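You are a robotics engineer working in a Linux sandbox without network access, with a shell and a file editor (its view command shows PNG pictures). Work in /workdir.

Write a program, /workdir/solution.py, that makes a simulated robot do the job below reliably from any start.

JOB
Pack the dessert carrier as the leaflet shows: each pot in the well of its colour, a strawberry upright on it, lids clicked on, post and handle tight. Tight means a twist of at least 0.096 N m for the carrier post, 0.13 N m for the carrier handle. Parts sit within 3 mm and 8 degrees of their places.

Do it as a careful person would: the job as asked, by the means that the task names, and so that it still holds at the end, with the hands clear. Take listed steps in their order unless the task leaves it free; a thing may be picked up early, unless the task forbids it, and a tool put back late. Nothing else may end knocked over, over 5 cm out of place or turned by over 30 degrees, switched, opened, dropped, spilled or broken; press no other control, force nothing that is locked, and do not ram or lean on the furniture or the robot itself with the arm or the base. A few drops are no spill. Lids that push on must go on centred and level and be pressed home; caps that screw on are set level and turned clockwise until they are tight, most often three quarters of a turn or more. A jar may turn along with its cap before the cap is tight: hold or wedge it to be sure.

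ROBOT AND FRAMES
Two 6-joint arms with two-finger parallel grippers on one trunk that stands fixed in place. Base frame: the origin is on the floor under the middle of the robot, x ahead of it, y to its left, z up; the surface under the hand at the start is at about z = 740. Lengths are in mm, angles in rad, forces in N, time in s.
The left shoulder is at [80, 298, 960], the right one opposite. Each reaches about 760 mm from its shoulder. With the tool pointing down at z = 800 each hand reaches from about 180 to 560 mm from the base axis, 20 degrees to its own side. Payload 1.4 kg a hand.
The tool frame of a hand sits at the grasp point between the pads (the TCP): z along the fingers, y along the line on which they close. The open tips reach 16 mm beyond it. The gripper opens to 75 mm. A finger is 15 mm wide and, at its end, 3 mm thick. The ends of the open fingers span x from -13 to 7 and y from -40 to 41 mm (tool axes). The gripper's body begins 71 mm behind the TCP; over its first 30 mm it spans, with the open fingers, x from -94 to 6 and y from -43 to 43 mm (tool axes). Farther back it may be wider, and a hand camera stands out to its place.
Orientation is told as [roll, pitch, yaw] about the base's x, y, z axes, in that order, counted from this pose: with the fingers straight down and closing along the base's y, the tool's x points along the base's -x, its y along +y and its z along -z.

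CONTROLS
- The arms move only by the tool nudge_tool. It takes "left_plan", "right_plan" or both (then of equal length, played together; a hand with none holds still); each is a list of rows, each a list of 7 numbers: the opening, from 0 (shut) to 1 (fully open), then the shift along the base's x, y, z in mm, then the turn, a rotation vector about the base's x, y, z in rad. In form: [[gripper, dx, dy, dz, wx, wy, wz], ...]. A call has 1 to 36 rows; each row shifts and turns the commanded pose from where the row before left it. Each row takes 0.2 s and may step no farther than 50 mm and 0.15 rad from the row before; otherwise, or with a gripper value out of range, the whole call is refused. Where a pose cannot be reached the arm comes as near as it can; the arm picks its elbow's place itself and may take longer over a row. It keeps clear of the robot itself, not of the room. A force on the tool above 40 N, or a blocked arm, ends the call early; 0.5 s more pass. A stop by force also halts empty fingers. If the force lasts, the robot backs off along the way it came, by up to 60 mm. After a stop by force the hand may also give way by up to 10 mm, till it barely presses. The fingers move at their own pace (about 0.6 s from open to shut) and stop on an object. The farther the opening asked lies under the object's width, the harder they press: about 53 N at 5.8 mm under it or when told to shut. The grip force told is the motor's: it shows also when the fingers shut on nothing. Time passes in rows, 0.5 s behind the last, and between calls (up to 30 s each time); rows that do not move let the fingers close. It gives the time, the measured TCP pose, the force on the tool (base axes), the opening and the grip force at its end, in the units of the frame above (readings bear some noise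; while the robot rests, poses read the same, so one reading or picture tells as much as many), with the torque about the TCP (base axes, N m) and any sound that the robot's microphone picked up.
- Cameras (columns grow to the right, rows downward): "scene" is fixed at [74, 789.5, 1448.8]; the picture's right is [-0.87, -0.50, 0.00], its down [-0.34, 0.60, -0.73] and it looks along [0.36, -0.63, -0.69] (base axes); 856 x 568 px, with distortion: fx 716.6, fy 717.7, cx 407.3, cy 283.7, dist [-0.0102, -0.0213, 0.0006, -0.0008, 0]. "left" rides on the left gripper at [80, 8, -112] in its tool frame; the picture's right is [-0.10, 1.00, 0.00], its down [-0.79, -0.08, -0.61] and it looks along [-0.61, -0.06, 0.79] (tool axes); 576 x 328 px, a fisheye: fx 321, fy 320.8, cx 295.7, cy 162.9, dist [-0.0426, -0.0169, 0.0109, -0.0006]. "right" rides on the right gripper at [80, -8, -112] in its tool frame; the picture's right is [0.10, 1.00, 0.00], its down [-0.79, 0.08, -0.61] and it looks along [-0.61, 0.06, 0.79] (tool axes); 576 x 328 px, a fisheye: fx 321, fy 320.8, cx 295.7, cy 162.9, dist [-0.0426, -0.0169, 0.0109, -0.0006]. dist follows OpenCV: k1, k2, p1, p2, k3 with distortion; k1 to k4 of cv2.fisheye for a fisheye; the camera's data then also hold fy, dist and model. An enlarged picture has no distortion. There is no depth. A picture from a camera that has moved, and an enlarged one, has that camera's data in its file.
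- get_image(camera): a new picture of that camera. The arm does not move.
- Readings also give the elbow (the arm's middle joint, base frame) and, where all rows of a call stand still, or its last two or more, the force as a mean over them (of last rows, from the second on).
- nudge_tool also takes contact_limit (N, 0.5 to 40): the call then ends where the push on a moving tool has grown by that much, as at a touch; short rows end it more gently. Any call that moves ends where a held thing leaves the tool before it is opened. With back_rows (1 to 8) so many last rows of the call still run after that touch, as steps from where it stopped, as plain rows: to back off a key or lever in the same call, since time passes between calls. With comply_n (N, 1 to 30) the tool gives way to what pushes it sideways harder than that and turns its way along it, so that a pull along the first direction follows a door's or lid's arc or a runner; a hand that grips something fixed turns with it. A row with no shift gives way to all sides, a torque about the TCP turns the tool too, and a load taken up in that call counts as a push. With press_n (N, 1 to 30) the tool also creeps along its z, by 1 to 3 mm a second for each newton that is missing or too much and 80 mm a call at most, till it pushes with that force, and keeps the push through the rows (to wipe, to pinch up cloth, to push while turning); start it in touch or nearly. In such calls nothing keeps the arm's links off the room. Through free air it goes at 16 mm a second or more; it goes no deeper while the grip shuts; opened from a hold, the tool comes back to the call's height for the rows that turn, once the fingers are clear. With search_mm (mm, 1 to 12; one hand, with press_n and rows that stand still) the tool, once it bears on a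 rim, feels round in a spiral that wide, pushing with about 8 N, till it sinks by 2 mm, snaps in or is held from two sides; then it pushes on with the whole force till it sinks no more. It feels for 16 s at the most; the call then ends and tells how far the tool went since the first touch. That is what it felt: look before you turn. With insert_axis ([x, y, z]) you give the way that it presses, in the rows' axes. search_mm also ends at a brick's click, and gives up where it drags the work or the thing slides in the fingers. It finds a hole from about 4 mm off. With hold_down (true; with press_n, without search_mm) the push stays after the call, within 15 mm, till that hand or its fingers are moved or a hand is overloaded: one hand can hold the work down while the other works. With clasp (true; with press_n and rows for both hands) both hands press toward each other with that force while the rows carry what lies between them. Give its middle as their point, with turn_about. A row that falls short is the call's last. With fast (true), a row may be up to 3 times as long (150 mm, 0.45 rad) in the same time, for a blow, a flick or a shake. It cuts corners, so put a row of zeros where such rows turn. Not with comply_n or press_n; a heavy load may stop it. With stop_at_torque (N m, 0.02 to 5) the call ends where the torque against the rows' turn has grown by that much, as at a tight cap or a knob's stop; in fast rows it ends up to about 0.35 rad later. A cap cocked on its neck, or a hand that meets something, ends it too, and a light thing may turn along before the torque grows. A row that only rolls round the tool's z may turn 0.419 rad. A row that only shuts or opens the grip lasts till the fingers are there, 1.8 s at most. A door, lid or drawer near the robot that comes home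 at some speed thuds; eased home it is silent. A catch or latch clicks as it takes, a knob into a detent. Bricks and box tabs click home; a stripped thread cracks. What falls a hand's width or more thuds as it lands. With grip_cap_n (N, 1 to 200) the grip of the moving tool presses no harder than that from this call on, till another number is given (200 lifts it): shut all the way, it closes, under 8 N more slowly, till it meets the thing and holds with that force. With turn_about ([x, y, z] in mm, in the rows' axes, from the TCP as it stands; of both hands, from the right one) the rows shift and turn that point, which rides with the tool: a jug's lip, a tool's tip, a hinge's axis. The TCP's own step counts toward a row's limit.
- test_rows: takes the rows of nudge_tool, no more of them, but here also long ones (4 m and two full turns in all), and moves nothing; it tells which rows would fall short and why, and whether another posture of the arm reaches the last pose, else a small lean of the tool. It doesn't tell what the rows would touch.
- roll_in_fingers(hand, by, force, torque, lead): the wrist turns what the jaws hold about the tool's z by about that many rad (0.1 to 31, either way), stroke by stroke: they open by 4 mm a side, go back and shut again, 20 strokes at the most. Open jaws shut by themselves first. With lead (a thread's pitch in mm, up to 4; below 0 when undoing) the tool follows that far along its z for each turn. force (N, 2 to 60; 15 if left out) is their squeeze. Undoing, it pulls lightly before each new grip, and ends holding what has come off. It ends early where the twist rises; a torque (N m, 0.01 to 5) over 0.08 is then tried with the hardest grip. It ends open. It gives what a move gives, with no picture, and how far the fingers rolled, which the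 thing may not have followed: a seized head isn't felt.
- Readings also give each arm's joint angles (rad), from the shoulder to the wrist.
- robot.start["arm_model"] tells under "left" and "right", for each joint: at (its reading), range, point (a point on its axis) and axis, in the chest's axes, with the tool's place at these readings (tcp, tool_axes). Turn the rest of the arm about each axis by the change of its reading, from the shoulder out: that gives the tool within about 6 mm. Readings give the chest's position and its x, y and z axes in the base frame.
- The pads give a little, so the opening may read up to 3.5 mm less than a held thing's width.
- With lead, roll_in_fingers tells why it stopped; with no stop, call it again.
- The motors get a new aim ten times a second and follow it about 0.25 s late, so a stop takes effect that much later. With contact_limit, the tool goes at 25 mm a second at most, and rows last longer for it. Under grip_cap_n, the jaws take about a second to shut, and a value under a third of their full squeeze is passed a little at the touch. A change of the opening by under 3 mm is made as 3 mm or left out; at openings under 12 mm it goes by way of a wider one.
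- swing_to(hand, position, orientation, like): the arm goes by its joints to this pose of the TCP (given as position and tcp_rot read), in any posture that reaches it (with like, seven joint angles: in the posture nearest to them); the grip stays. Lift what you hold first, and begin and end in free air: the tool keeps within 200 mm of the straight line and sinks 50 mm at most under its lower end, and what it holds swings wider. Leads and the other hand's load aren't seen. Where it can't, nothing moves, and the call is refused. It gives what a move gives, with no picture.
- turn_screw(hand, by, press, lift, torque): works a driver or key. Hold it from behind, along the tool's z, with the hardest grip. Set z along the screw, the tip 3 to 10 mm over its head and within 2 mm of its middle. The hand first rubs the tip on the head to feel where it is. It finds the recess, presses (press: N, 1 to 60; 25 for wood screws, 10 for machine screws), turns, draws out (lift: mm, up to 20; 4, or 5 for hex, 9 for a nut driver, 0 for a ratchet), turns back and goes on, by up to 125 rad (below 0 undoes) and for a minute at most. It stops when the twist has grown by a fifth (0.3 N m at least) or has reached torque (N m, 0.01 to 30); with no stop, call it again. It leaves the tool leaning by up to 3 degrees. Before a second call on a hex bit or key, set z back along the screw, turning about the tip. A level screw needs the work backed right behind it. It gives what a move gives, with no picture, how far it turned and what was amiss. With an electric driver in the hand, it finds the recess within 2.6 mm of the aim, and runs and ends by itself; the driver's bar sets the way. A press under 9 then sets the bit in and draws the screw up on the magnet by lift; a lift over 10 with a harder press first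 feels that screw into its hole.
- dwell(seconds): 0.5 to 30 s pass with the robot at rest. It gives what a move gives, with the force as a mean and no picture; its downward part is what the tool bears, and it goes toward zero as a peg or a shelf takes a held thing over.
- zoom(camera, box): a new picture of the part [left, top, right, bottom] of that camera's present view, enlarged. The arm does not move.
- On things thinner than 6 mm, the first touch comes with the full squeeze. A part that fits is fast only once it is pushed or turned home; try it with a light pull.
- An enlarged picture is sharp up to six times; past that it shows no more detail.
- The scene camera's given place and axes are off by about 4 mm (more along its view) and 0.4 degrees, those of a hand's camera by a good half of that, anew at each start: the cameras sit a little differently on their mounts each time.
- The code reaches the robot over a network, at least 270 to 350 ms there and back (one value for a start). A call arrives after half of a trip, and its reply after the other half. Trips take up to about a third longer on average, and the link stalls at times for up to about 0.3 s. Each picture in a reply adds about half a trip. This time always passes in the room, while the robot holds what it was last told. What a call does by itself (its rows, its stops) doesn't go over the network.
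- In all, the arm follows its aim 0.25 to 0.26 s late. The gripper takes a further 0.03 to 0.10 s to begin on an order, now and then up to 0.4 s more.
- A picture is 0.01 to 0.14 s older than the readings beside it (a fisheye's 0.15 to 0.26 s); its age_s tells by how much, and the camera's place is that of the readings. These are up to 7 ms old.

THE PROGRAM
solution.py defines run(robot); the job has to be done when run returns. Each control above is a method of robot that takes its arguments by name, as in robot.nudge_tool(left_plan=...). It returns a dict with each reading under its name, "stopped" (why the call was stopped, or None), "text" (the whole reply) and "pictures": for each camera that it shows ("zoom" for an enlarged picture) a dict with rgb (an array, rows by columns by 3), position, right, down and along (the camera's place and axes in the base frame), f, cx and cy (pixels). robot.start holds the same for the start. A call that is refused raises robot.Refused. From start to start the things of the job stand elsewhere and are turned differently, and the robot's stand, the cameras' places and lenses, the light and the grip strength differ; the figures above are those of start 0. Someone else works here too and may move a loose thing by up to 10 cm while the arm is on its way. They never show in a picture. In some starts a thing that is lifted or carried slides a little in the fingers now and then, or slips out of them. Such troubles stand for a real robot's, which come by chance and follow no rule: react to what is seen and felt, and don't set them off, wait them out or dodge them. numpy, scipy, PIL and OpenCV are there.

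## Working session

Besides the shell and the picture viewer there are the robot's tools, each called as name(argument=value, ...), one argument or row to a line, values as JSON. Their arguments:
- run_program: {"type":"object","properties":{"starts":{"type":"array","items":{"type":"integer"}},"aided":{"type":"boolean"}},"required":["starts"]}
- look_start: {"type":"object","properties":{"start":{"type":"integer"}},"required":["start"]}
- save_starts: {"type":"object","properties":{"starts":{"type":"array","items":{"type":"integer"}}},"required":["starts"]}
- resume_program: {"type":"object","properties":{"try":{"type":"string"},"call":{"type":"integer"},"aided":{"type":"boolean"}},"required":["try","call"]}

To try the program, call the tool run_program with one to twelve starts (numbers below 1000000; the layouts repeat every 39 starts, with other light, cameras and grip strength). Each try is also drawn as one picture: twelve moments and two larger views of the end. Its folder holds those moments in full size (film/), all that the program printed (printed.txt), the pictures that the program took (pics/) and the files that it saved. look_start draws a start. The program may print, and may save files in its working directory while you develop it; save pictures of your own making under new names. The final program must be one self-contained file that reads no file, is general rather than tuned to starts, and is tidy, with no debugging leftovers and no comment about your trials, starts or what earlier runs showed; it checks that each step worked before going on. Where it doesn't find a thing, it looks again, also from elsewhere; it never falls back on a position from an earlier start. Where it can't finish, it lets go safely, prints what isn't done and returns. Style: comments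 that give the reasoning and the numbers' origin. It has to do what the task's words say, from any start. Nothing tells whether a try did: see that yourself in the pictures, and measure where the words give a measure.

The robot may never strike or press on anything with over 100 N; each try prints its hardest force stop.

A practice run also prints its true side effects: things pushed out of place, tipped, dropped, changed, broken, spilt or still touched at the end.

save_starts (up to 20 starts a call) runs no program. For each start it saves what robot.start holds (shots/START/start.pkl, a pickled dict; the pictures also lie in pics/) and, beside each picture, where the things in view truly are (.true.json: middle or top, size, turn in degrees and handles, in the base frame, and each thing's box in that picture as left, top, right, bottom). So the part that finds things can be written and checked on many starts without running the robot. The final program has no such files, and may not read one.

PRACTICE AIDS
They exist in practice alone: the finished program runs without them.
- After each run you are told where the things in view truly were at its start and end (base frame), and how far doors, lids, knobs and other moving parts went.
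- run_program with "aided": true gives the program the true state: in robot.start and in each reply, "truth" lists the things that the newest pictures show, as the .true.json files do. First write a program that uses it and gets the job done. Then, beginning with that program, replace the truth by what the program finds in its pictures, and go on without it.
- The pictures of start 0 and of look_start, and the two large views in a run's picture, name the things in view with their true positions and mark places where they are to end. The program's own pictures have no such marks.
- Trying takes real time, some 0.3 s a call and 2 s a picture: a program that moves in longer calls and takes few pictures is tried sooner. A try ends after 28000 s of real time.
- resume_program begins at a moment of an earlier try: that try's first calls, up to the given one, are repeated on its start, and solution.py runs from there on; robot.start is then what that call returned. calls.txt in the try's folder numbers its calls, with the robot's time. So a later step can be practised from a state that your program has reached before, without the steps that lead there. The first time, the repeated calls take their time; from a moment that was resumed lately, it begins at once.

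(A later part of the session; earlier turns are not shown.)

View /workdir/v/a.png

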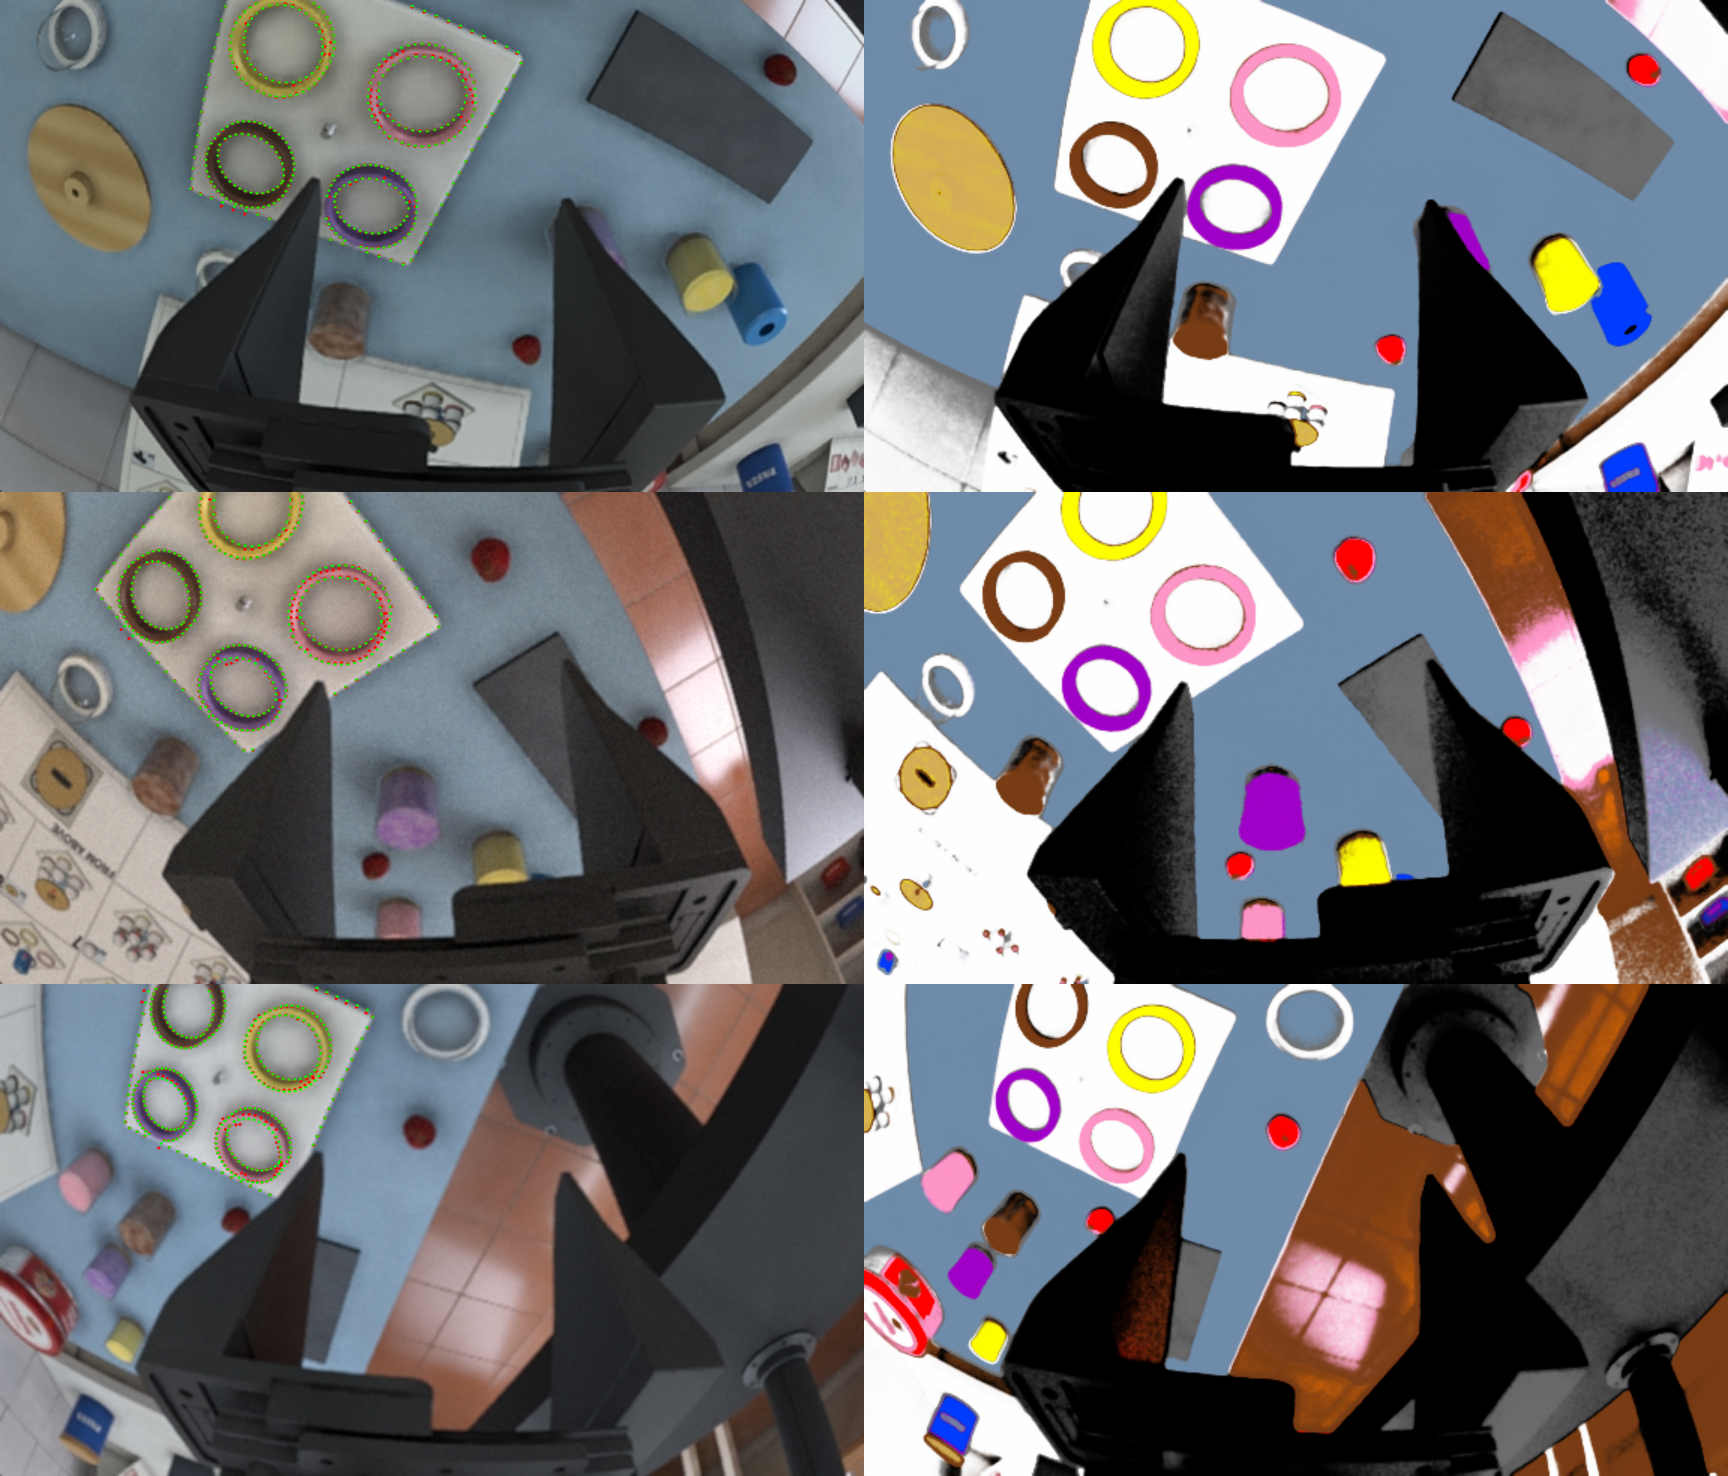

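```bash
cd /workdir && ls -la . src v | head -100 && cat src/a_geom.py
```

```text
.:
total 116
drwxr-xr-x  8 agent agent 4096 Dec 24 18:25 .
drwxr-xr-x 22 root  root  4096 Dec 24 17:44 ..
-rw-r--r--  1 agent agent  634 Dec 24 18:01 an1.py
-rw-r--r--  1 agent agent  974 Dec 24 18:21 an2.py
-rw-r--r--  1 agent agent 1758 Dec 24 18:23 col1.py
-rw-r--r--  1 agent agent 1235 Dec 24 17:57 dv.py
-rw-r--r--  1 agent agent 2011 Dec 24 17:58 ex1.py
-rw-r--r--  1 agent agent 1152 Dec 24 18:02 ex2.py
-rw-r--r--  1 agent agent 4654 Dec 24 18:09 ex3.py
-rw-r--r--  1 agent agent 3637 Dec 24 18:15 ex4.py
-rw-r--r--  1 agent agent 4899 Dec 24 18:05 fit0.py
-rw-r--r--  1 agent agent 1423 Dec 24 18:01 kin.py
-rw-r--r--  1 agent agent  828 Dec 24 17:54 layouts.py
-rw-r--r--  1 agent agent  698 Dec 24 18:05 m1.py
-rw-r--r--  1 agent agent 1686 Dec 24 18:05 m2.py
-rw-r--r--  1 agent agent 1317 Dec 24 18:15 m3.py
drwxr-xr-x  2 agent agent 4096 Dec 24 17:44 pics
-rw-r--r--  1 agent agent  902 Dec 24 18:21 plot.py
drwxr-xr-x 12 agent agent 4096 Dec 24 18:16 runs
drwxr-xr-x 41 agent agent 4096 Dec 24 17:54 shots
-rw-r--r--  1 agent agent 5060 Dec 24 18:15 solution.py
drwxr-xr-x  2 agent agent 4096 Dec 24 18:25 src
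drwxr-xr-x  3 agent agent 4096 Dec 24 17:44 start0
-rw-r--r--  1 agent agent 3827 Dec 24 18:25 t_cal.py
-rw-r--r--  1 agent agent  694 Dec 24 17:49 tools_sheet.py
drwxr-xr-x  2 agent agent 4096 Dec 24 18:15 v

src:
total 28
drwxr-xr-x 2 agent agent  4096 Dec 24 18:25 .
drwxr-xr-x 8 agent agent  4096 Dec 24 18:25 ..
-rw-r--r-- 1 agent agent  1897 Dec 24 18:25 a_geom.py
-rw-r--r-- 1 agent agent 13979 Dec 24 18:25 b_vision.py

v:
total 97472
drwxr-xr-x 2 agent agent     4096 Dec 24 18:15 .
drwxr-xr-x 8 agent agent     4096 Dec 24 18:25 ..
-rw-r--r-- 1 agent agent  2649243 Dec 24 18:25 a.png
-rw-r--r-- 1 agent agent  1172876 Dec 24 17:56 b.png
-rw-r--r-- 1 agent agent 17642125 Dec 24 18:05 ex1fit.pkl
-rw-r--r-- 1 agent agent 18029145 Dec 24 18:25 ex3fit25.pkl
-rw-r--r-- 1 agent agent 18042177 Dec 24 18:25 ex3fit9.pkl
-rw-r--r-- 1 agent agent   876646 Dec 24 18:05 h00.png
-rw-r--r-- 1 agent agent   868247 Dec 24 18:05 h01.png
-rw-r--r-- 1 agent agent   858389 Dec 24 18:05 h02.png
-rw-r--r-- 1 agent agent   891522 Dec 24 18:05 h03.png
-rw-r--r-- 1 agent agent   881543 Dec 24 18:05 h04.png
-rw-r--r-- 1 agent agent   920990 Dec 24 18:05 h05.png
-rw-r--r-- 1 agent agent   900878 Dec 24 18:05 h06.png
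-rw-r--r-- 1 agent agent   873806 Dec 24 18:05 h07.png
-rw-r--r-- 1 agent agent   883549 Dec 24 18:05 h08.png
-rw-r--r-- 1 agent agent   897680 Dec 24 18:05 h09.png
-rw-r--r-- 1 agent agent   866039 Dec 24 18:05 h10.png
-rw-r--r-- 1 agent agent   857078 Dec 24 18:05 h11.png
-rw-r--r-- 1 agent agent   843242 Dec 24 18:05 h12.png
-rw-r--r-- 1 agent agent   869178 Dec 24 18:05 h13.png
-rw-r--r-- 1 agent agent   858074 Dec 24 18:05 h14.png
-rw-r--r-- 1 agent agent   855815 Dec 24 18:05 h15.png
-rw-r--r-- 1 agent agent   858238 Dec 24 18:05 h16.png
-rw-r--r-- 1 agent agent   846237 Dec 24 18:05 h17.png
-rw-r--r-- 1 agent agent   842951 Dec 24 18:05 h18.png
-rw-r--r-- 1 agent agent   851938 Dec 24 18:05 h19.png
-rw-r--r-- 1 agent agent   845445 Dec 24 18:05 h20.png
-rw-r--r-- 1 agent agent   864081 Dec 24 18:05 h21.png
-rw-r--r-- 1 agent agent   856852 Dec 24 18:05 h22.png
-rw-r--r-- 1 agent agent   860771 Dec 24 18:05 h23.png
-rw-r--r-- 1 agent agent   855480 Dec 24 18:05 h24.png
-rw-r--r-- 1 agent agent   855708 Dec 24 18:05 h25.png
-rw-r--r-- 1 agent agent   851809 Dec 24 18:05 h26.png
-rw-r--r-- 1 agent agent   852694 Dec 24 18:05 h27.png
-rw-r--r-- 1 agent agent   856948 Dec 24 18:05 h28.png
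-rw-r--r-- 1 agent agent   856826 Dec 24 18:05 h29.png
-rw-r--r-- 1 agent agent   852629 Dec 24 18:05 h30.png
-rw-r--r-- 1 agent agent   586909 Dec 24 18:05 m0.png
-rw-r--r-- 1 agent agent   589362 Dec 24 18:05 m8.png
-rw-r--r-- 1 agent agent  3645689 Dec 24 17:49 s1.png
-rw-r--r-- 1 agent agent  3495901 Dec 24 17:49 s2.png
-rw-r--r-- 1 agent agent  3669682 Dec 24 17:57 top0.png
-rw-r--r-- 1 agent agent  3389890 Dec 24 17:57 top1.png
import itertools

import cv2
import numpy as np
from scipy.ndimage import gaussian_filter1d, map_coordinates
from scipy.optimize import least_squares
from scipy.spatial.transform import Rotation

TABLE = 740.0
UP = np.array([0.0, 0.0, 1.0])
DOWN_AXES = np.diag([-1.0, 1.0, -1.0])  # tool axes at roll = pitch = yaw = 0


# ------------------------------------------------------------------ geometry

def rot(vector):
    return cv2.Rodrigues(np.asarray(vector, float))[0]


def rotvec(matrix):
    return Rotation.from_matrix(matrix).as_rotvec()


def pose(position=(0, 0, 0), axes=None):
    out = np.eye(4)
    out[:3, 3] = position
    if axes is not None:
        out[:3, :3] = axes
    return out


def inv(frame):
    return pose(-frame[:3, :3].T @ frame[:3, 3], frame[:3, :3].T)


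def apply(frame, points):
    return np.asarray(points, float) @ frame[:3, :3].T + frame[:3, 3]


def nudged(frame, step):
    """The frame shifted by step[:3] and turned by step[3:] about its own origin, in outer axes."""
    return pose(frame[:3, 3] + step[:3], rot(step[3:]) @ frame[:3, :3])


def shifted(frame, shift):
    return pose(frame[:3, 3] + shift, frame[:3, :3])


def gap(frame, origin):
    """The step that takes origin to frame."""
    return np.r_[frame[:3, 3] - origin[:3, 3], rotvec(frame[:3, :3] @ origin[:3, :3].T)]


def upright(x, y, z=TABLE, yaw=0.0):
    return pose((x, y, z), rot(yaw * UP))


def yaw_of(frame):
    return np.arctan2(frame[1, 0], frame[0, 0])


def hand_axes(yaw, lean=0.0):
    """Tool axes: yaw about the vertical; lean > 0 points the fingers away from the camera."""
    return rot(yaw * UP) @ rot([0, -lean, 0]) @ DOWN_AXES


def wrap(angle, period=2 * np.pi):
    return (angle + period / 2) % period - period / 2


def norm(vector):
    return np.linalg.norm(vector, axis=-1)


def heading(angle):
    return np.array([np.cos(angle), np.sin(angle), 0.0])
```

```bash
cd /workdir && cat src/b_vision.py && cat t_cal.py
```

```text
# -------------------------------------------------------------------- colour

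# Colours relative to the table top's, which cancels each camera's cast and exposure:
# (log R/G, log B/G, least and greatest log brightness, spread of the first two).
PALETTE = {
    "table": [(0.0, 0.0, -0.55, 0.2, 0.035)],
    "white": [(0.19, -0.15, -0.15, 0.5, 0.04)],
    "black": [(0.18, -0.11, -2.2, -0.75, 0.06)],
    "grey": [(0.15, -0.07, -0.75, -0.35, 0.04)],
    "yellow": [(0.24, -0.72, -0.55, 0.25, 0.06), (0.22, -0.52, -0.35, 0.25, 0.055)],
    "pink": [(0.48, -0.04, -0.4, 0.3, 0.05), (0.60, 0.0, -0.5, 0.1, 0.05), (0.38, -0.04, -0.3, 0.25, 0.04)],
    "purple": [(0.28, 0.18, -0.55, 0.1, 0.06), (0.42, 0.38, -0.8, -0.1, 0.07)],
    "brown": [(0.36, -0.23, -0.75, -0.2, 0.06), (0.56, -0.36, -1.3, -0.45, 0.07)],
    "red": [(1.2, -0.12, -1.6, -0.6, 0.17)],
    "blue": [(-0.48, 0.29, -0.9, -0.1, 0.09)],
    "wood": [(0.34, -0.48, -0.4, 0.15, 0.04)],
    "green": [(-0.06, -0.29, -0.4, 0.15, 0.045)],
    "floor": [(0.68, -0.38, -0.45, 0.1, 0.06)],
}
FLAVOURS = ("yellow", "pink", "purple", "brown")
DARK = 8.0  # added before taking logarithms, so that the grain in dark pixels stays small


def log_colour(rgb, table):
    level = np.log(rgb + DARK) - np.log(table + DARK)
    return np.stack([level[..., 0] - level[..., 1], level[..., 2] - level[..., 1], level.mean(-1)])


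class View:
    """A picture with its lens, its colour classes and the camera's pose (x right, y down, z along)."""

    def __init__(self, picture, frame):
        self.picture, self.frame = picture, frame
        self.rgb = picture["rgb"].astype(np.float32)
        self.height, self.width = self.rgb.shape[:2]
        self.hidden = np.zeros((self.height, self.width), np.uint8)
        self.classes, self.table = {}, None

    def pixels(self, points):
        """Where points, given in the camera's frame, appear."""
        lens, (x, y, z) = self.picture, np.moveaxis(points, -1, 0)
        k = lens.get("dist")
        if lens.get("model") == "fisheye":
            radius = np.maximum(np.hypot(x, y), 1e-9)
            angle = np.minimum(np.arctan2(radius, z), 1.5)
            scale = angle * np.polyval([k[3], k[2], k[1], k[0], 1], angle ** 2) / radius
            u, v = x * scale, y * scale
        else:
            u, v = x / np.maximum(z, 1), y / np.maximum(z, 1)
            if k is not None:
                r2 = np.minimum(u * u + v * v, 1.5)
                scale = np.polyval([k[4], k[1], k[0], 1], r2)
                u, v = (u * scale + 2 * k[2] * u * v + k[3] * (r2 + 2 * u * u),
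                        v * scale + 2 * k[3] * u * v + k[2] * (r2 + 2 * v * v))
        return np.stack([lens["cx"] + lens["f"] * u, lens["cy"] + lens.get("fy", lens["f"]) * v], -1)

    def project(self, points):
        return self.pixels(apply(inv(self.frame), points))

    def visible(self, uv):
        u, v = np.moveaxis(np.rint(uv).astype(int), -1, 0)
        inside = (u >= 2) & (v >= 2) & (u < self.width - 2) & (v < self.height - 2)
        return inside & (self.hidden[v.clip(0, self.height - 1), u.clip(0, self.width - 1)] == 0)

    def sample(self, image, uv):
        return map_coordinates(image, [uv[..., 1], uv[..., 0]], order=1, mode="nearest")

    def classify(self, table=None):
        """Find the table's colour (near an earlier one, if given) and share each pixel among the classes."""
        smooth = cv2.GaussianBlur(self.rgb, (0, 0), 0.6)
        few = smooth[::3, ::3][self.hidden[::3, ::3] == 0]
        if table is None:  # the table is the commonest colour that is bluer than it is red
            blue = few[(few[:, 2] > 1.06 * few[:, 0]) & (few[:, 2] < 1.8 * few[:, 0]) & (few[:, 1] > few[:, 0])
                       & (few[:, 1] > 60)]
            table = np.median(blue if len(blue) > 50 else few, axis=0)
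        for spread in (0.08, 0.05):
            u, v, level = log_colour(few, table)
            same = few[(np.hypot(u, v) < spread) & (abs(level) < 0.5)]
            if len(same) > 400:
                same = same[same[:, 1] >= np.percentile(same[:, 1], 25)]  # without the shadows
                table = np.median(same, axis=0)
        self.table, self.colour = table, log_colour(smooth, table).astype(np.float32)
        scores = {}
        for name, kinds in PALETTE.items():
            best = np.full(self.hidden.shape, 1e3, np.float32)
            for u, v, low, high, spread in kinds:
                shades = [(u, v, low, high)]
                for level in np.arange(high, low, -0.1):  # bright shades are clipped in overexposed pictures
                    rgb = (table + DARK) * np.exp(np.array([u, 0, v]) - (u + v) / 3 + level) - DARK
                    if rgb.max() > 255:
                        clipped = log_colour(np.minimum(rgb, 255), table)
                        shades.append((*clipped, clipped[2]))
                for a, b, low, high in np.float32(shades):
                    outside = self.colour[2] - self.colour[2].clip(low, high)
                    best = np.minimum(best, ((self.colour[0] - a) ** 2 + (self.colour[1] - b) ** 2)
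                                      / np.float32(spread ** 2) + outside ** 2 * 100)
            scores[name] = 1 / (1 + best / 4) ** 4
        total = sum(scores.values()) + 1e-4
        self.classes = {name: score / total for name, score in scores.items()}
        return self

    def share(self, names):
        if names not in self.classes:
            self.classes[names] = sum(self.classes[name] for name in names)
        return self.classes[names]


# ------------------------------------------------------------------ outlines

RING = np.linspace(0, 2 * np.pi, 72, endpoint=False)


def lathe(profile, at=(0, 0, 0)):
    """Points on the circles (radius, height) of a turned shape."""
    return np.vstack([np.c_[r * np.cos(RING), r * np.sin(RING), np.full(len(RING), z)] for r, z in profile]) + at


def rounded_box(half, radius, at):
    arc = np.linspace(0, np.pi / 2, 4)
    corner = np.array([[np.cos(a) * np.cos(b), np.cos(a) * np.sin(b), np.sin(a)] for a in arc for b in arc])
    corner = corner * radius + np.array(half) - radius
    return np.vstack([corner * sign for sign in itertools.product((1, -1), repeat=3)]) + at


def seen_from(eye, points, target):
    """Pinhole picture of points from eye, looking at target; its axes are right-handed like a camera's."""
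    along = (target - eye) / norm(target - eye)
    right = np.cross([0.31, 0.9, 0.13], along)
    right /= norm(right)
    rays = points - eye
    flat = np.c_[rays @ right, rays @ np.cross(along, right)]
    return (1000 * flat / np.maximum(rays @ along, 1)[:, None]).astype(np.float32)


def within(polygon, points, margin=0.0):
    """Which points lie inside a convex polygon, or less than margin outside it."""
    hull = cv2.convexHull(polygon)[:, 0]
    edge = np.roll(hull, -1, axis=0) - hull
    normal = np.c_[edge[:, 1], -edge[:, 0]] / np.maximum(norm(edge), 1e-9)[:, None]
    return ((points @ normal.T - (hull * normal).sum(1)) < margin).all(1)


class Body:
    """A convex piece of a thing; its silhouette has the colours `inside` on one side, `outside` on the other."""

    def __init__(self, points, inside, outside=None, count=60):
        self.points, self.inside, self.outside, self.count = points, inside, outside, count

    def outline(self, eye):
        """Points on the silhouette and directions along it (clockwise in the picture)."""
        flat = seen_from(eye, self.points, self.points.mean(0))
        first = cv2.convexHull(flat, returnPoints=False)[:, 0]
        second = np.roll(first, -1)
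        length = norm(flat[second] - flat[first])
        ends = np.cumsum(length)
        marks = (np.arange(self.count) + 0.5) * ends[-1] / self.count
        k = np.searchsorted(ends, marks)
        step = self.points[second[k]] - self.points[first[k]]
        return self.points[second[k]] - step * ((ends[k] - marks) / length[k])[:, None], step

    def covers(self, eye, points, margin=8.0):
        target = self.points.mean(0)
        return within(seen_from(eye, self.points, target), seen_from(eye, points, target), margin)


class Hole(Body):
    """What shows through a stack of circles; `inside` is the colour seen through them."""

    def outline(self, eye):
        circles = self.points.reshape(-1, len(RING), 3)
        flat = seen_from(eye, self.points, self.points.mean(0)).reshape(len(circles), -1, 2)
        points, steps = [], []
        for k, circle in enumerate(circles):
            keep = np.arange(len(RING)) % max(1, len(RING) // self.count) == 0
            for other in set(range(len(circles))) - {k}:
                keep &= within(flat[other], flat[k])
            turn = np.sign(cv2.contourArea(flat[k], oriented=True))
            points.append(circle[keep])
            steps.append(turn * (np.roll(circle, -1, axis=0) - np.roll(circle, 1, axis=0))[keep])
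        return np.vstack(points), np.vstack(steps)


def find_edges(view, uv, normal, body, reach):
    """Along each outward normal: the offset of the step between the body's colours, and how clear it is."""
    pace = 0.5 if reach < 10 else 1.0
    side = int(round(2.0 / pace))
    offsets = np.arange(-reach - 3, reach + 3 + pace / 2, pace)
    line = uv[:, None] + normal[:, None] * offsets[None, :, None]
    along = normal[:, None, ::-1] * [-1, 1]
    lines = np.stack([line - along, line, line + along])
    inner = view.sample(view.share(body.inside), lines).mean(0) if body.inside else None
    outer = view.sample(view.share(body.outside), lines).mean(0) if body.outside else None
    inner, outer = 1 - outer if inner is None else inner, 1 - inner if outer is None else outer
    step = np.roll(inner, side, axis=1) * np.roll(outer, -side, axis=1)
    colours = np.stack([view.sample(view.rgb[..., c], lines).mean(0) for c in range(3)], -1)
    change = gaussian_filter1d(colours, 0.6 / pace, axis=1, order=1) / pace
    slope = norm(change) / view.table.mean()
    score = step * np.minimum(slope, 0.08) * np.exp(-0.5 * (offsets / reach) ** 2) * (abs(offsets) <= reach)
    row, k = np.arange(len(uv)), score.argmax(1).clip(3, len(offsets) - 4)
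    clear = step[row, k] * (slope[row, k] > 0.02)
    # The edge lies where the colour changes fastest from the one side's to the other's.
    far = (k + 2 * side).clip(0, len(offsets) - 1), (k - 2 * side).clip(0, len(offsets) - 1)
    rate = (change * (colours[row, far[0]] - colours[row, far[1]])[:, None]).sum(-1)
    for _ in range(side + 1):
        k = (k + np.argmax([rate[row, k - 1], rate[row, k], rate[row, k + 1]], axis=0) - 1).clip(1, len(offsets) - 2)
    before, peak, after = rate[row, k - 1], rate[row, k], rate[row, k + 1]
    found = offsets[k] + pace * np.clip(0.5 * (before - after) / np.minimum(before - 2 * peak + after, -1e-6), -1, 1)
    return found, clear * view.visible(uv + normal * found[:, None])


class Fit:
    """Moves a model until its outlines lie on the pictures' edges.

    place(x) lists (view, the thing's pose in the camera's frame, bodies, screens); screens are
    bodies in the thing's frame that hide what lies behind them. x stays near `start` within `spread`.
    """

    def __init__(self, place, start, spread, reaches=(10, 5, 3, 2), first=None):
        self.place, start, spread = place, np.array(start, float), np.array(spread, float)
        self.x = start.copy() if first is None else np.array(first, float)
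        self.support, self.count, self.cover = 0.0, 0, np.diag(spread ** 2)
        for reach in reaches:
            self.measure(reach)
            if sum(len(seen[1]) for seen in self.seen) < 6:
                self.support, self.count = 0.0, 0
                return
            clear = np.concatenate([seen[4] for seen in self.seen])
            for scale in (reach / 2, reach / 4, max(0.5, reach / 6)):
                miss = self.misses(self.x)
                slopes = np.stack([(self.misses(self.x + 1e-3 * d) - miss) * 1e3 for d in np.diag(spread)], 1)
                # Neighbouring edge points err alike, so each counts as if it were good to 1.5 px only.
                weight = clear / (1 + (miss / scale) ** 2) ** 2 / 1.5 ** 2
                normal = slopes.T * weight @ slopes + np.eye(len(spread))
                self.x -= spread * np.linalg.solve(normal, slopes.T @ (weight * miss) + (self.x - start) / spread)
        self.cover = np.linalg.inv(normal) * np.outer(spread, spread)
        self.count = int((abs(self.misses(self.x)) < 1.3).sum())
        self.support = self.count / max(self.expected, 1)

    def measure(self, reach):
        self.seen, self.expected = [], 0
        for index, (view, frame, bodies, screens) in enumerate(self.place(self.x)):
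            eye = inv(frame)[:3, 3]
            for body in bodies:
                points, steps = body.outline(eye)
                if not len(points):
                    continue
                uv = view.pixels(apply(frame, points))
                along = view.pixels(apply(frame, points + 0.01 * steps / norm(steps)[:, None])) - uv
                normal = along[:, ::-1] * [1, -1] / np.maximum(norm(along), 1e-9)[:, None]
                keep = view.visible(uv)
                for screen in screens:
                    if screen is not body:
                        keep &= ~screen.covers(eye, points)
                self.expected += keep.sum()
                if keep.any():
                    points, uv, normal = points[keep], uv[keep], normal[keep]
                    found, clear = find_edges(view, uv, normal, body, reach)
                    good = clear > 0.25
                    self.seen.append((index, points[good], (uv + normal * found[:, None])[good], normal[good],
                                      clear[good]))

    def misses(self, x):
        placed = self.place(x)
        return np.concatenate([((placed[i][0].pixels(apply(placed[i][1], points)) - uv) * normal).sum(1)
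                               for i, points, uv, normal, _ in self.seen])


exec(open('src/a_geom.py').read()+open('src/b_vision.py').read())
import pickle,time
np.set_printoptions(linewidth=200,suppress=True,precision=2)
def cam_of(p): return pose(p['position'],Rotation.from_matrix(np.array([p['right'],p['down'],p['along']]).T).as_matrix())
COL=dict(table=(170,140,110),white=(255,255,255),black=(0,0,0),grey=(110,110,110),yellow=(0,255,255),pink=(200,150,255),purple=(200,0,160),brown=(20,60,120),red=(0,0,255),blue=(255,60,0),wood=(90,170,210),green=(80,200,80),floor=(0,120,255))
def classimg(v): return sum(v.classes[k][...,None]*np.array(c) for k,c in COL.items()).astype(np.uint8)
def draw(f,z=2,k=0):
    v,fr=f.place(f.x)[k][:2]; im=cv2.resize(v.picture['rgb'][...,::-1].copy(),None,fx=z,fy=z,interpolation=cv2.INTER_CUBIC)
    for i,P,uv,n,c in f.seen:
        if i==k:
            for a,b in zip(v.pixels(apply(fr,P)),uv):
                cv2.circle(im,tuple(int(t) for t in((b+.5)*z-.5)*16),14,(0,0,255),-1,cv2.LINE_AA,4); cv2.circle(im,tuple(int(t) for t in((a+.5)*z-.5)*16),12,(0,255,0),-1,cv2.LINE_AA,4)
    return im
def base_bodies(d=47.4,ro=33,ri=27.9,h=12.4,c=.6,ch=2.6,pr=2.4):
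    B=[Body(rounded_box((95,95,8),pr,(0,0,8)),('white',),('table',),80)]
    for a in itertools.product((d,-d),(d,-d),(0,)):
        B+=[Body(lathe([(ro,16),(ro,16+h-c),(ro-c,16+h)],a),FLAVOURS+('floor',),('white',),48),Hole(lathe([(ri,16),(ri,16+h-ch),(ri+ch,16+h)],a),('white',),FLAVOURS+('floor',),36)]
    return B
def find_base(v):
    res=4; xs=np.arange(150,800,res); ys=np.arange(-350,400,res)
    G=np.stack([*np.meshgrid(xs,ys,indexing='ij'),np.full((len(xs),len(ys)),TABLE+20)],-1); uv=v.project(G); ok=v.visible(uv)
    W=v.sample(v.share(('white',)),uv)*ok; C=v.sample(v.share(FLAVOURS+('floor',)),uv)*ok; T=v.sample(v.share(('table',)),uv)*ok
    best=(-1e9,); g=np.arange(-40,41)*res
    for sc in(.9,1,1.1):
      for yaw in np.radians(np.arange(0,90,6)):
        P=abs(np.stack(np.meshgrid(g,g,indexing='ij'),-1)@rot(yaw*UP)[:2,:2])/sc; r=norm(P-47.4); ring=(abs(r-30)<5)*1.; plate=(P.max(-1)<92)*(abs(r-30)>7)*1.; out=(P.max(-1)>98)*(P.max(-1)<108)*1.
        f=lambda a,k:cv2.filter2D(a.astype(np.float32),-1,(k/k.sum()).astype(np.float32),borderType=cv2.BORDER_CONSTANT)
        S=2*f(C,ring)+f(W-C-T,plate)+.5*f(T-W,out); i=np.unravel_index(S.argmax(),S.shape)
        if S[i]>best[0]: best=(S[i],xs[i[0]],ys[i[1]],yaw,sc)
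    return best
if __name__=='__main__':
  B=base_bodies(); ims=[]
  for s,b,yw in((9,(410,-34),-93),(25,(513,-26),-98)):
    L=pickle.load(open(f'runs/007_start{s}/log.pkl','rb')); out=[]
    for h in('right','left'):
        P=[(i,r['pictures'][h]) for i,(n,k,r) in enumerate(L) if n=='get_image' and h in r['pictures']][:13]
        mask=cv2.dilate((np.median([p['rgb'].max(2) for i,p in P],0)<85).astype(np.uint8),np.ones((7,7)))
        for i,p in P:
            t=time.time(); v=View(p,cam_of(p)); v.hidden=mask; v.classify(); t1=time.time(); sc,x,y,yaw,k=find_base(v); t2=time.time()
            yaw=np.radians(yw)+wrap(yaw-np.radians(yw),np.pi/2); T0=upright(x,y,TABLE,yaw); T0[:3,3]=v.frame[:3,3]+(T0[:3,3]+20*UP-v.frame[:3,3])/k-20*UP
            f=Fit(lambda x:[(v,inv(v.frame)@nudged(T0,x),B,[])],np.zeros(6),[20]*3+[.15]*3,(12,8,5,3,2))
            Tcb=inv(v.frame)@nudged(T0,f.x); cam=upright(*b,TABLE,np.radians(yw))@inv(Tcb)
            print(s,h,round(sc,2),k,gap(cam,v.frame)*[1,1,1,57.3,57.3,57.3],round(f.support,2),f.count,round(np.median(abs(f.misses(f.x)))*1.48,2),np.sqrt(np.diag(f.cover))*[1,1,1,57.3,57.3,57.3],np.array([t1-t,t2-t1,time.time()-t2]))
            out.append((h,p,L[i-1][2],Tcb,f.cover,f.seen,v.frame))
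            if len(out)%13==2: ims.append(np.hstack([draw(f,1.5),cv2.resize(classimg(v),None,fx=1.5,fy=1.5)]))
    pickle.dump((L[0][2],out),open(f'v/ex3fit{s}.pkl','wb'))
  cv2.imwrite('v/a.png',np.vstack(ims[:3]))
```

```bash
cd /workdir && cat kin.py ex3.py dv.py
```

```text
import numpy as np
from scipy.spatial.transform import Rotation as Rot
R0=np.diag([-1.,1.,-1.])
def rpy_R(r): return Rot.from_euler('xyz',r).as_matrix()@R0
def R_rpy(R): return Rot.from_matrix(R@R0).as_euler('xyz')
def rotv(w): return Rot.from_rotvec(w).as_matrix()
def logR(R): return Rot.from_matrix(R).as_rotvec()
def pose_R(yaw,tilt=0.):
    return rotv([0,0,yaw])@rotv([0,-tilt,0])@R0
class Kin:
    J=[0,1,3,4,5,6]
    def __init__(s,start,h):
        m=start['arm_model'][h]; J=s.J
        s.at=np.array(m['at'])[J]; s.lim=np.array(m['range'])[J]
        s.pt=np.array(m['point'])[J]+[0,0,960.]; s.ax=np.array(m['axis'])[J]; s.ax/=np.linalg.norm(s.ax,axis=1)[:,None]
        s.p=np.array(m['tcp'])+[0,0,960.]; s.R=Rot.from_matrix(np.array(m['tool_axes']).T).as_matrix()
    def fk(s,q,jac=False):
        R=np.eye(3); t=np.zeros(3); A=[];P=[]
        for i in range(6):
            A.append(R@s.ax[i]); P.append(R@s.pt[i]+t)
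            Q=rotv(s.ax[i]*(q[i]-s.at[i])); t=t+R@(s.pt[i]-Q@s.pt[i]); R=R@Q
        p=R@s.p+t
        if jac:
            A=np.array(A);P=np.array(P)
            return p,R@s.R,np.vstack([np.cross(A,p-P).T,A.T])
        return p,R@s.R
    def ik(s,p,R,q):
        q=np.array(q,float)
        for _ in range(50):
            a,B,J=s.fk(q,True); e=np.r_[p-a,logR(R@B.T)]; d=np.linalg.solve(J,e); q+=d*min(1,0.3/max(1e-9,abs(d).max()))
            if abs(d).max()<1e-7: break
        return q
import pickle,time,os
np.set_printoptions(linewidth=200,suppress=True,precision=1)
class Log:
    def __init__(s,robot): s.r=robot; s.L=[('start',{},robot.start)]; s.last=dict(robot.start)
    def __call__(s,name,**k):
        r=getattr(s.r,name)(**k); s.L.append((name,k,r)); s.last.update(r); return r
    def save(s): pickle.dump(s.L,open('log.pkl','wb'))
class Arm:
    def __init__(s,c,h):
        s.c=c; s.h=h; s.K=Kin(c.last,h); s.q=s.K.at.copy(); s.read(); s.qc=s.q.copy(); s.g=1.
        s.d=np.array([6,20,20,14,8,6])*1e-3; s.s=np.zeros(6); s.o=np.array([60,300 if h=='left' else -300])
    def read(s):
        L=s.c.last; s.p=np.array(L[s.h+'_position']); s.R=rpy_R(L[s.h+'_tcp_rot']); s.q=s.K.ik(s.p,s.R,np.array(L[s.h+'_joint angles'])[s.K.J])
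    def send(s,Q,still=1,**k):
        rows=[]; p,R=s.K.fk(s.qc)
        for q in Q:
            a,B=s.K.fk(q); d=a-p; w=logR(B@R.T); n=int(max(np.linalg.norm(d)/49,np.linalg.norm(w)/.148))+1
            rows+=[[s.g,*(d/n),*(w/n)]]*n; p,R=a,B
        rows+=[[s.g,0,0,0,0,0,0]]*still
        for i in range(0,len(rows),36): r=s.c('nudge_tool',**{s.h+'_plan':rows[i:i+36]},**k)
        s.qc=Q[-1]; s.read(); return r
    def path(s,Qd,gain=1.,**k):
        q=s.q.copy(); qc=s.qc.copy(); sl=s.s.copy(); Q=[]; q0=s.q.copy(); ref=q.copy()
        for qd in Qd:
            dq=qd-ref; mv=abs(dq)>4e-4; new=np.where(mv,np.sign(dq)*s.d,sl)
            qc=qc+np.where(mv,dq,0)+gain*(new-sl); ref=np.where(mv,qd,ref); sl=sl+gain*(new-sl); Q.append(qc)
        r=s.send(Q,**k)
        s.s=np.where(abs(s.q-q0)>1.5e-3,np.sign(sl)*s.d,sl*0.9)
        return r
    def line(s,p,R,v=45,joint=False,**k):
        p=np.array(p,float); w=logR(R@s.R.T); n=int(max(np.linalg.norm(p-s.p)/v,np.linalg.norm(w)/.14)*1.2)+2
        t=np.arange(1,n+1)/n; t=t+0.12*np.sin(np.pi*t)*2*t; t=np.minimum(t,1); Q=[]; q=s.q
        for u in t: q=s.K.ik(s.p+(p-s.p)*u,rotv(w*u)@s.R,q); Q.append(q)
        r=s.path(Q,**k); s.rep('line',p,R,Q[-1],r); return r
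    def fix(s,p,R,**k):
        q=s.K.ik(np.array(p,float),R,s.q); r=s.path([q],**k); s.rep(' fix',p,R,q,r); return r
    def rep(s,n,p,R,q,r): print(n,s.h[0],np.round(p),'err',s.p-p,'dq',(s.q-q)*1e3,'q-c',(s.q-s.qc)*1e3,'F',r[s.h+'_force'],r['stopped'] or '',r['t'])
    def ok(s,p,R):
        az=np.arctan2(*(p[:2]-s.o)[::-1])*(-1 if s.h=='left' else 1)
        try: q=s.K.ik(p,R,s.q)
        except Exception: return False
        a,B=s.K.fk(q); return np.linalg.norm(a-p)<.1 and (q>s.K.lim[:,0]+.06).all() and (q<s.K.lim[:,1]-.06).all() and q[2]>.35
def run(robot):
    t0=time.time(); print('began',time.strftime('%X'))
    c=Log(robot); A={h:Arm(c,h) for h in('left','right')}
    B=np.array([t['centre'] for t in robot.start['truth'] if t['name']=='carrier base'][0]); rng=np.random.default_rng(int(B[0]))
    A['left'].line([200,560,980],pose_R(1.0))
    for h in('right','left'):
        a=A[h]; n=0
        while n<13:
            z=rng.uniform(890,1020); az=np.arctan2(*(B[:2]-a.o)[::-1]); yaw=az+rng.uniform(-1.8,1.8); tilt=rng.choice([0,0,rng.uniform(-.3,.6)])
            R=pose_R(yaw,tilt); lat=rng.uniform(-.6,.6)*(z-640)
            p=B+R@[0,lat,0]; ray=R@[-rng.uniform(.25,.6),0,1]; cam=p+ray*(z+112-750)/ray[2]; p=cam-R@[80,0,-112]
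            if p[2]<885 or np.linalg.norm(p[:2]-a.o)<200 or not a.ok(p,R): continue
            w=logR(R@a.R.T)
            if np.linalg.norm(w)>2.2 or not all(a.ok(a.p+(p-a.p)*u,rotv(w*u)@a.R) for u in(.25,.5,.75)): continue
            a.line(p,R); 
            if n%2==0: a.fix(p,R,gain=.8); a.fix(p,R,gain=.8)
            else: c('dwell',seconds=0.5); a.read()
            c('get_image',camera=h); n+=1
        if h=='right':
            a.line([300,-300,980],pose_R(0)); a.line([200,-560,980],pose_R(-1.0))
    A['left'].line([300,300,980],pose_R(0)); A['left'].line([200,560,980],pose_R(1.0))
    c.save(); print('took',time.time()-t0)
    a=A['right']; a.line([300,-300,980],pose_R(0)); az=np.arctan2(*(B[:2]-a.o)[::-1]); R=pose_R(az,0.2)
    a.g=.45; p=B+[0,0,70]; a.line(p,R); a.fix(p,R); c('get_image',camera='right')
    p=B+[0,0,22]; a.line(p,R,v=15); a.fix(p,R); c('get_image',camera='right')
    a.g=0; r=a.send([a.qc],still=3); print(r['right_width'],r['right_gripper_force'],c('dwell',seconds=1)['right_force'])
    p=p+[0,0,25]; a.line(p,R,v=8); a.fix(p,R); print(c('dwell',seconds=1)['right_force']); c('get_image',camera='right'); c('get_image',camera='scene')
    p=p+[0,-70,0]; R=rotv([0,0,-.6])@R; a.line(p,R,v=20); a.fix(p,R)
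    p=p+[0,0,-27]; r=a.line(p,R,v=5); a.g=.4; a.send([a.qc],still=2); a.line(p+[0,0,100],R); c('get_image',camera='right')
    c.save(); print('ended',time.strftime('%X'))
import json,pickle,numpy as np,cv2
def truth(s):
    T={}
    for c in ('scene','left','right'):
        for t in json.load(open(f'shots/{s}/pics/000_{c}.true.json'))['things']:
            T[(t['name'],tuple(t['centre']))]=t
    return list(T.values())
def start(s): return pickle.load(open(f'shots/{s}/start.pkl','rb'))
def proj(p,X):
    X=np.asarray(X,float)-np.array(p['position'])
    x,y,z=X@np.array(p['right']),X@np.array(p['down']),X@np.array(p['along'])
    m=p.get('model'); d=p.get('dist')
    if m=='fisheye':
        r=np.hypot(x,y); th=np.arctan2(r,z); t2=th*th
        k=th*(1+t2*(d[0]+t2*(d[1]+t2*(d[2]+t2*d[3]))))/np.maximum(r,1e-9); u,v=x*k,y*k
    else:
        u,v=x/z,y/z
        if m:
            r2=u*u+v*v; k=1+r2*(d[0]+r2*(d[1]+r2*d[4]))
            u,v=u*k+2*d[2]*u*v+d[3]*(r2+2*u*u),v*k+d[2]*(r2+2*v*v)+2*d[3]*u*v
    return np.stack([p['cx']+p['f']*u,p['cy']+p.get('fy',p['f'])*v],-1)
def top(p,z=740,x0=100,x1=950,y0=-800,y1=800,res=2.5):
    xs=np.arange(x1,x0,-res); ys=np.arange(y1,y0,-res)
    G=np.stack(list(np.meshgrid(xs,ys,indexing='ij'))+[np.full((len(xs),len(ys)),z)],-1)
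    uv=proj(p,G).astype(np.float32)
    return cv2.remap(p['rgb'][...,::-1].copy(),uv[...,0],uv[...,1],cv2.INTER_LINEAR)
```

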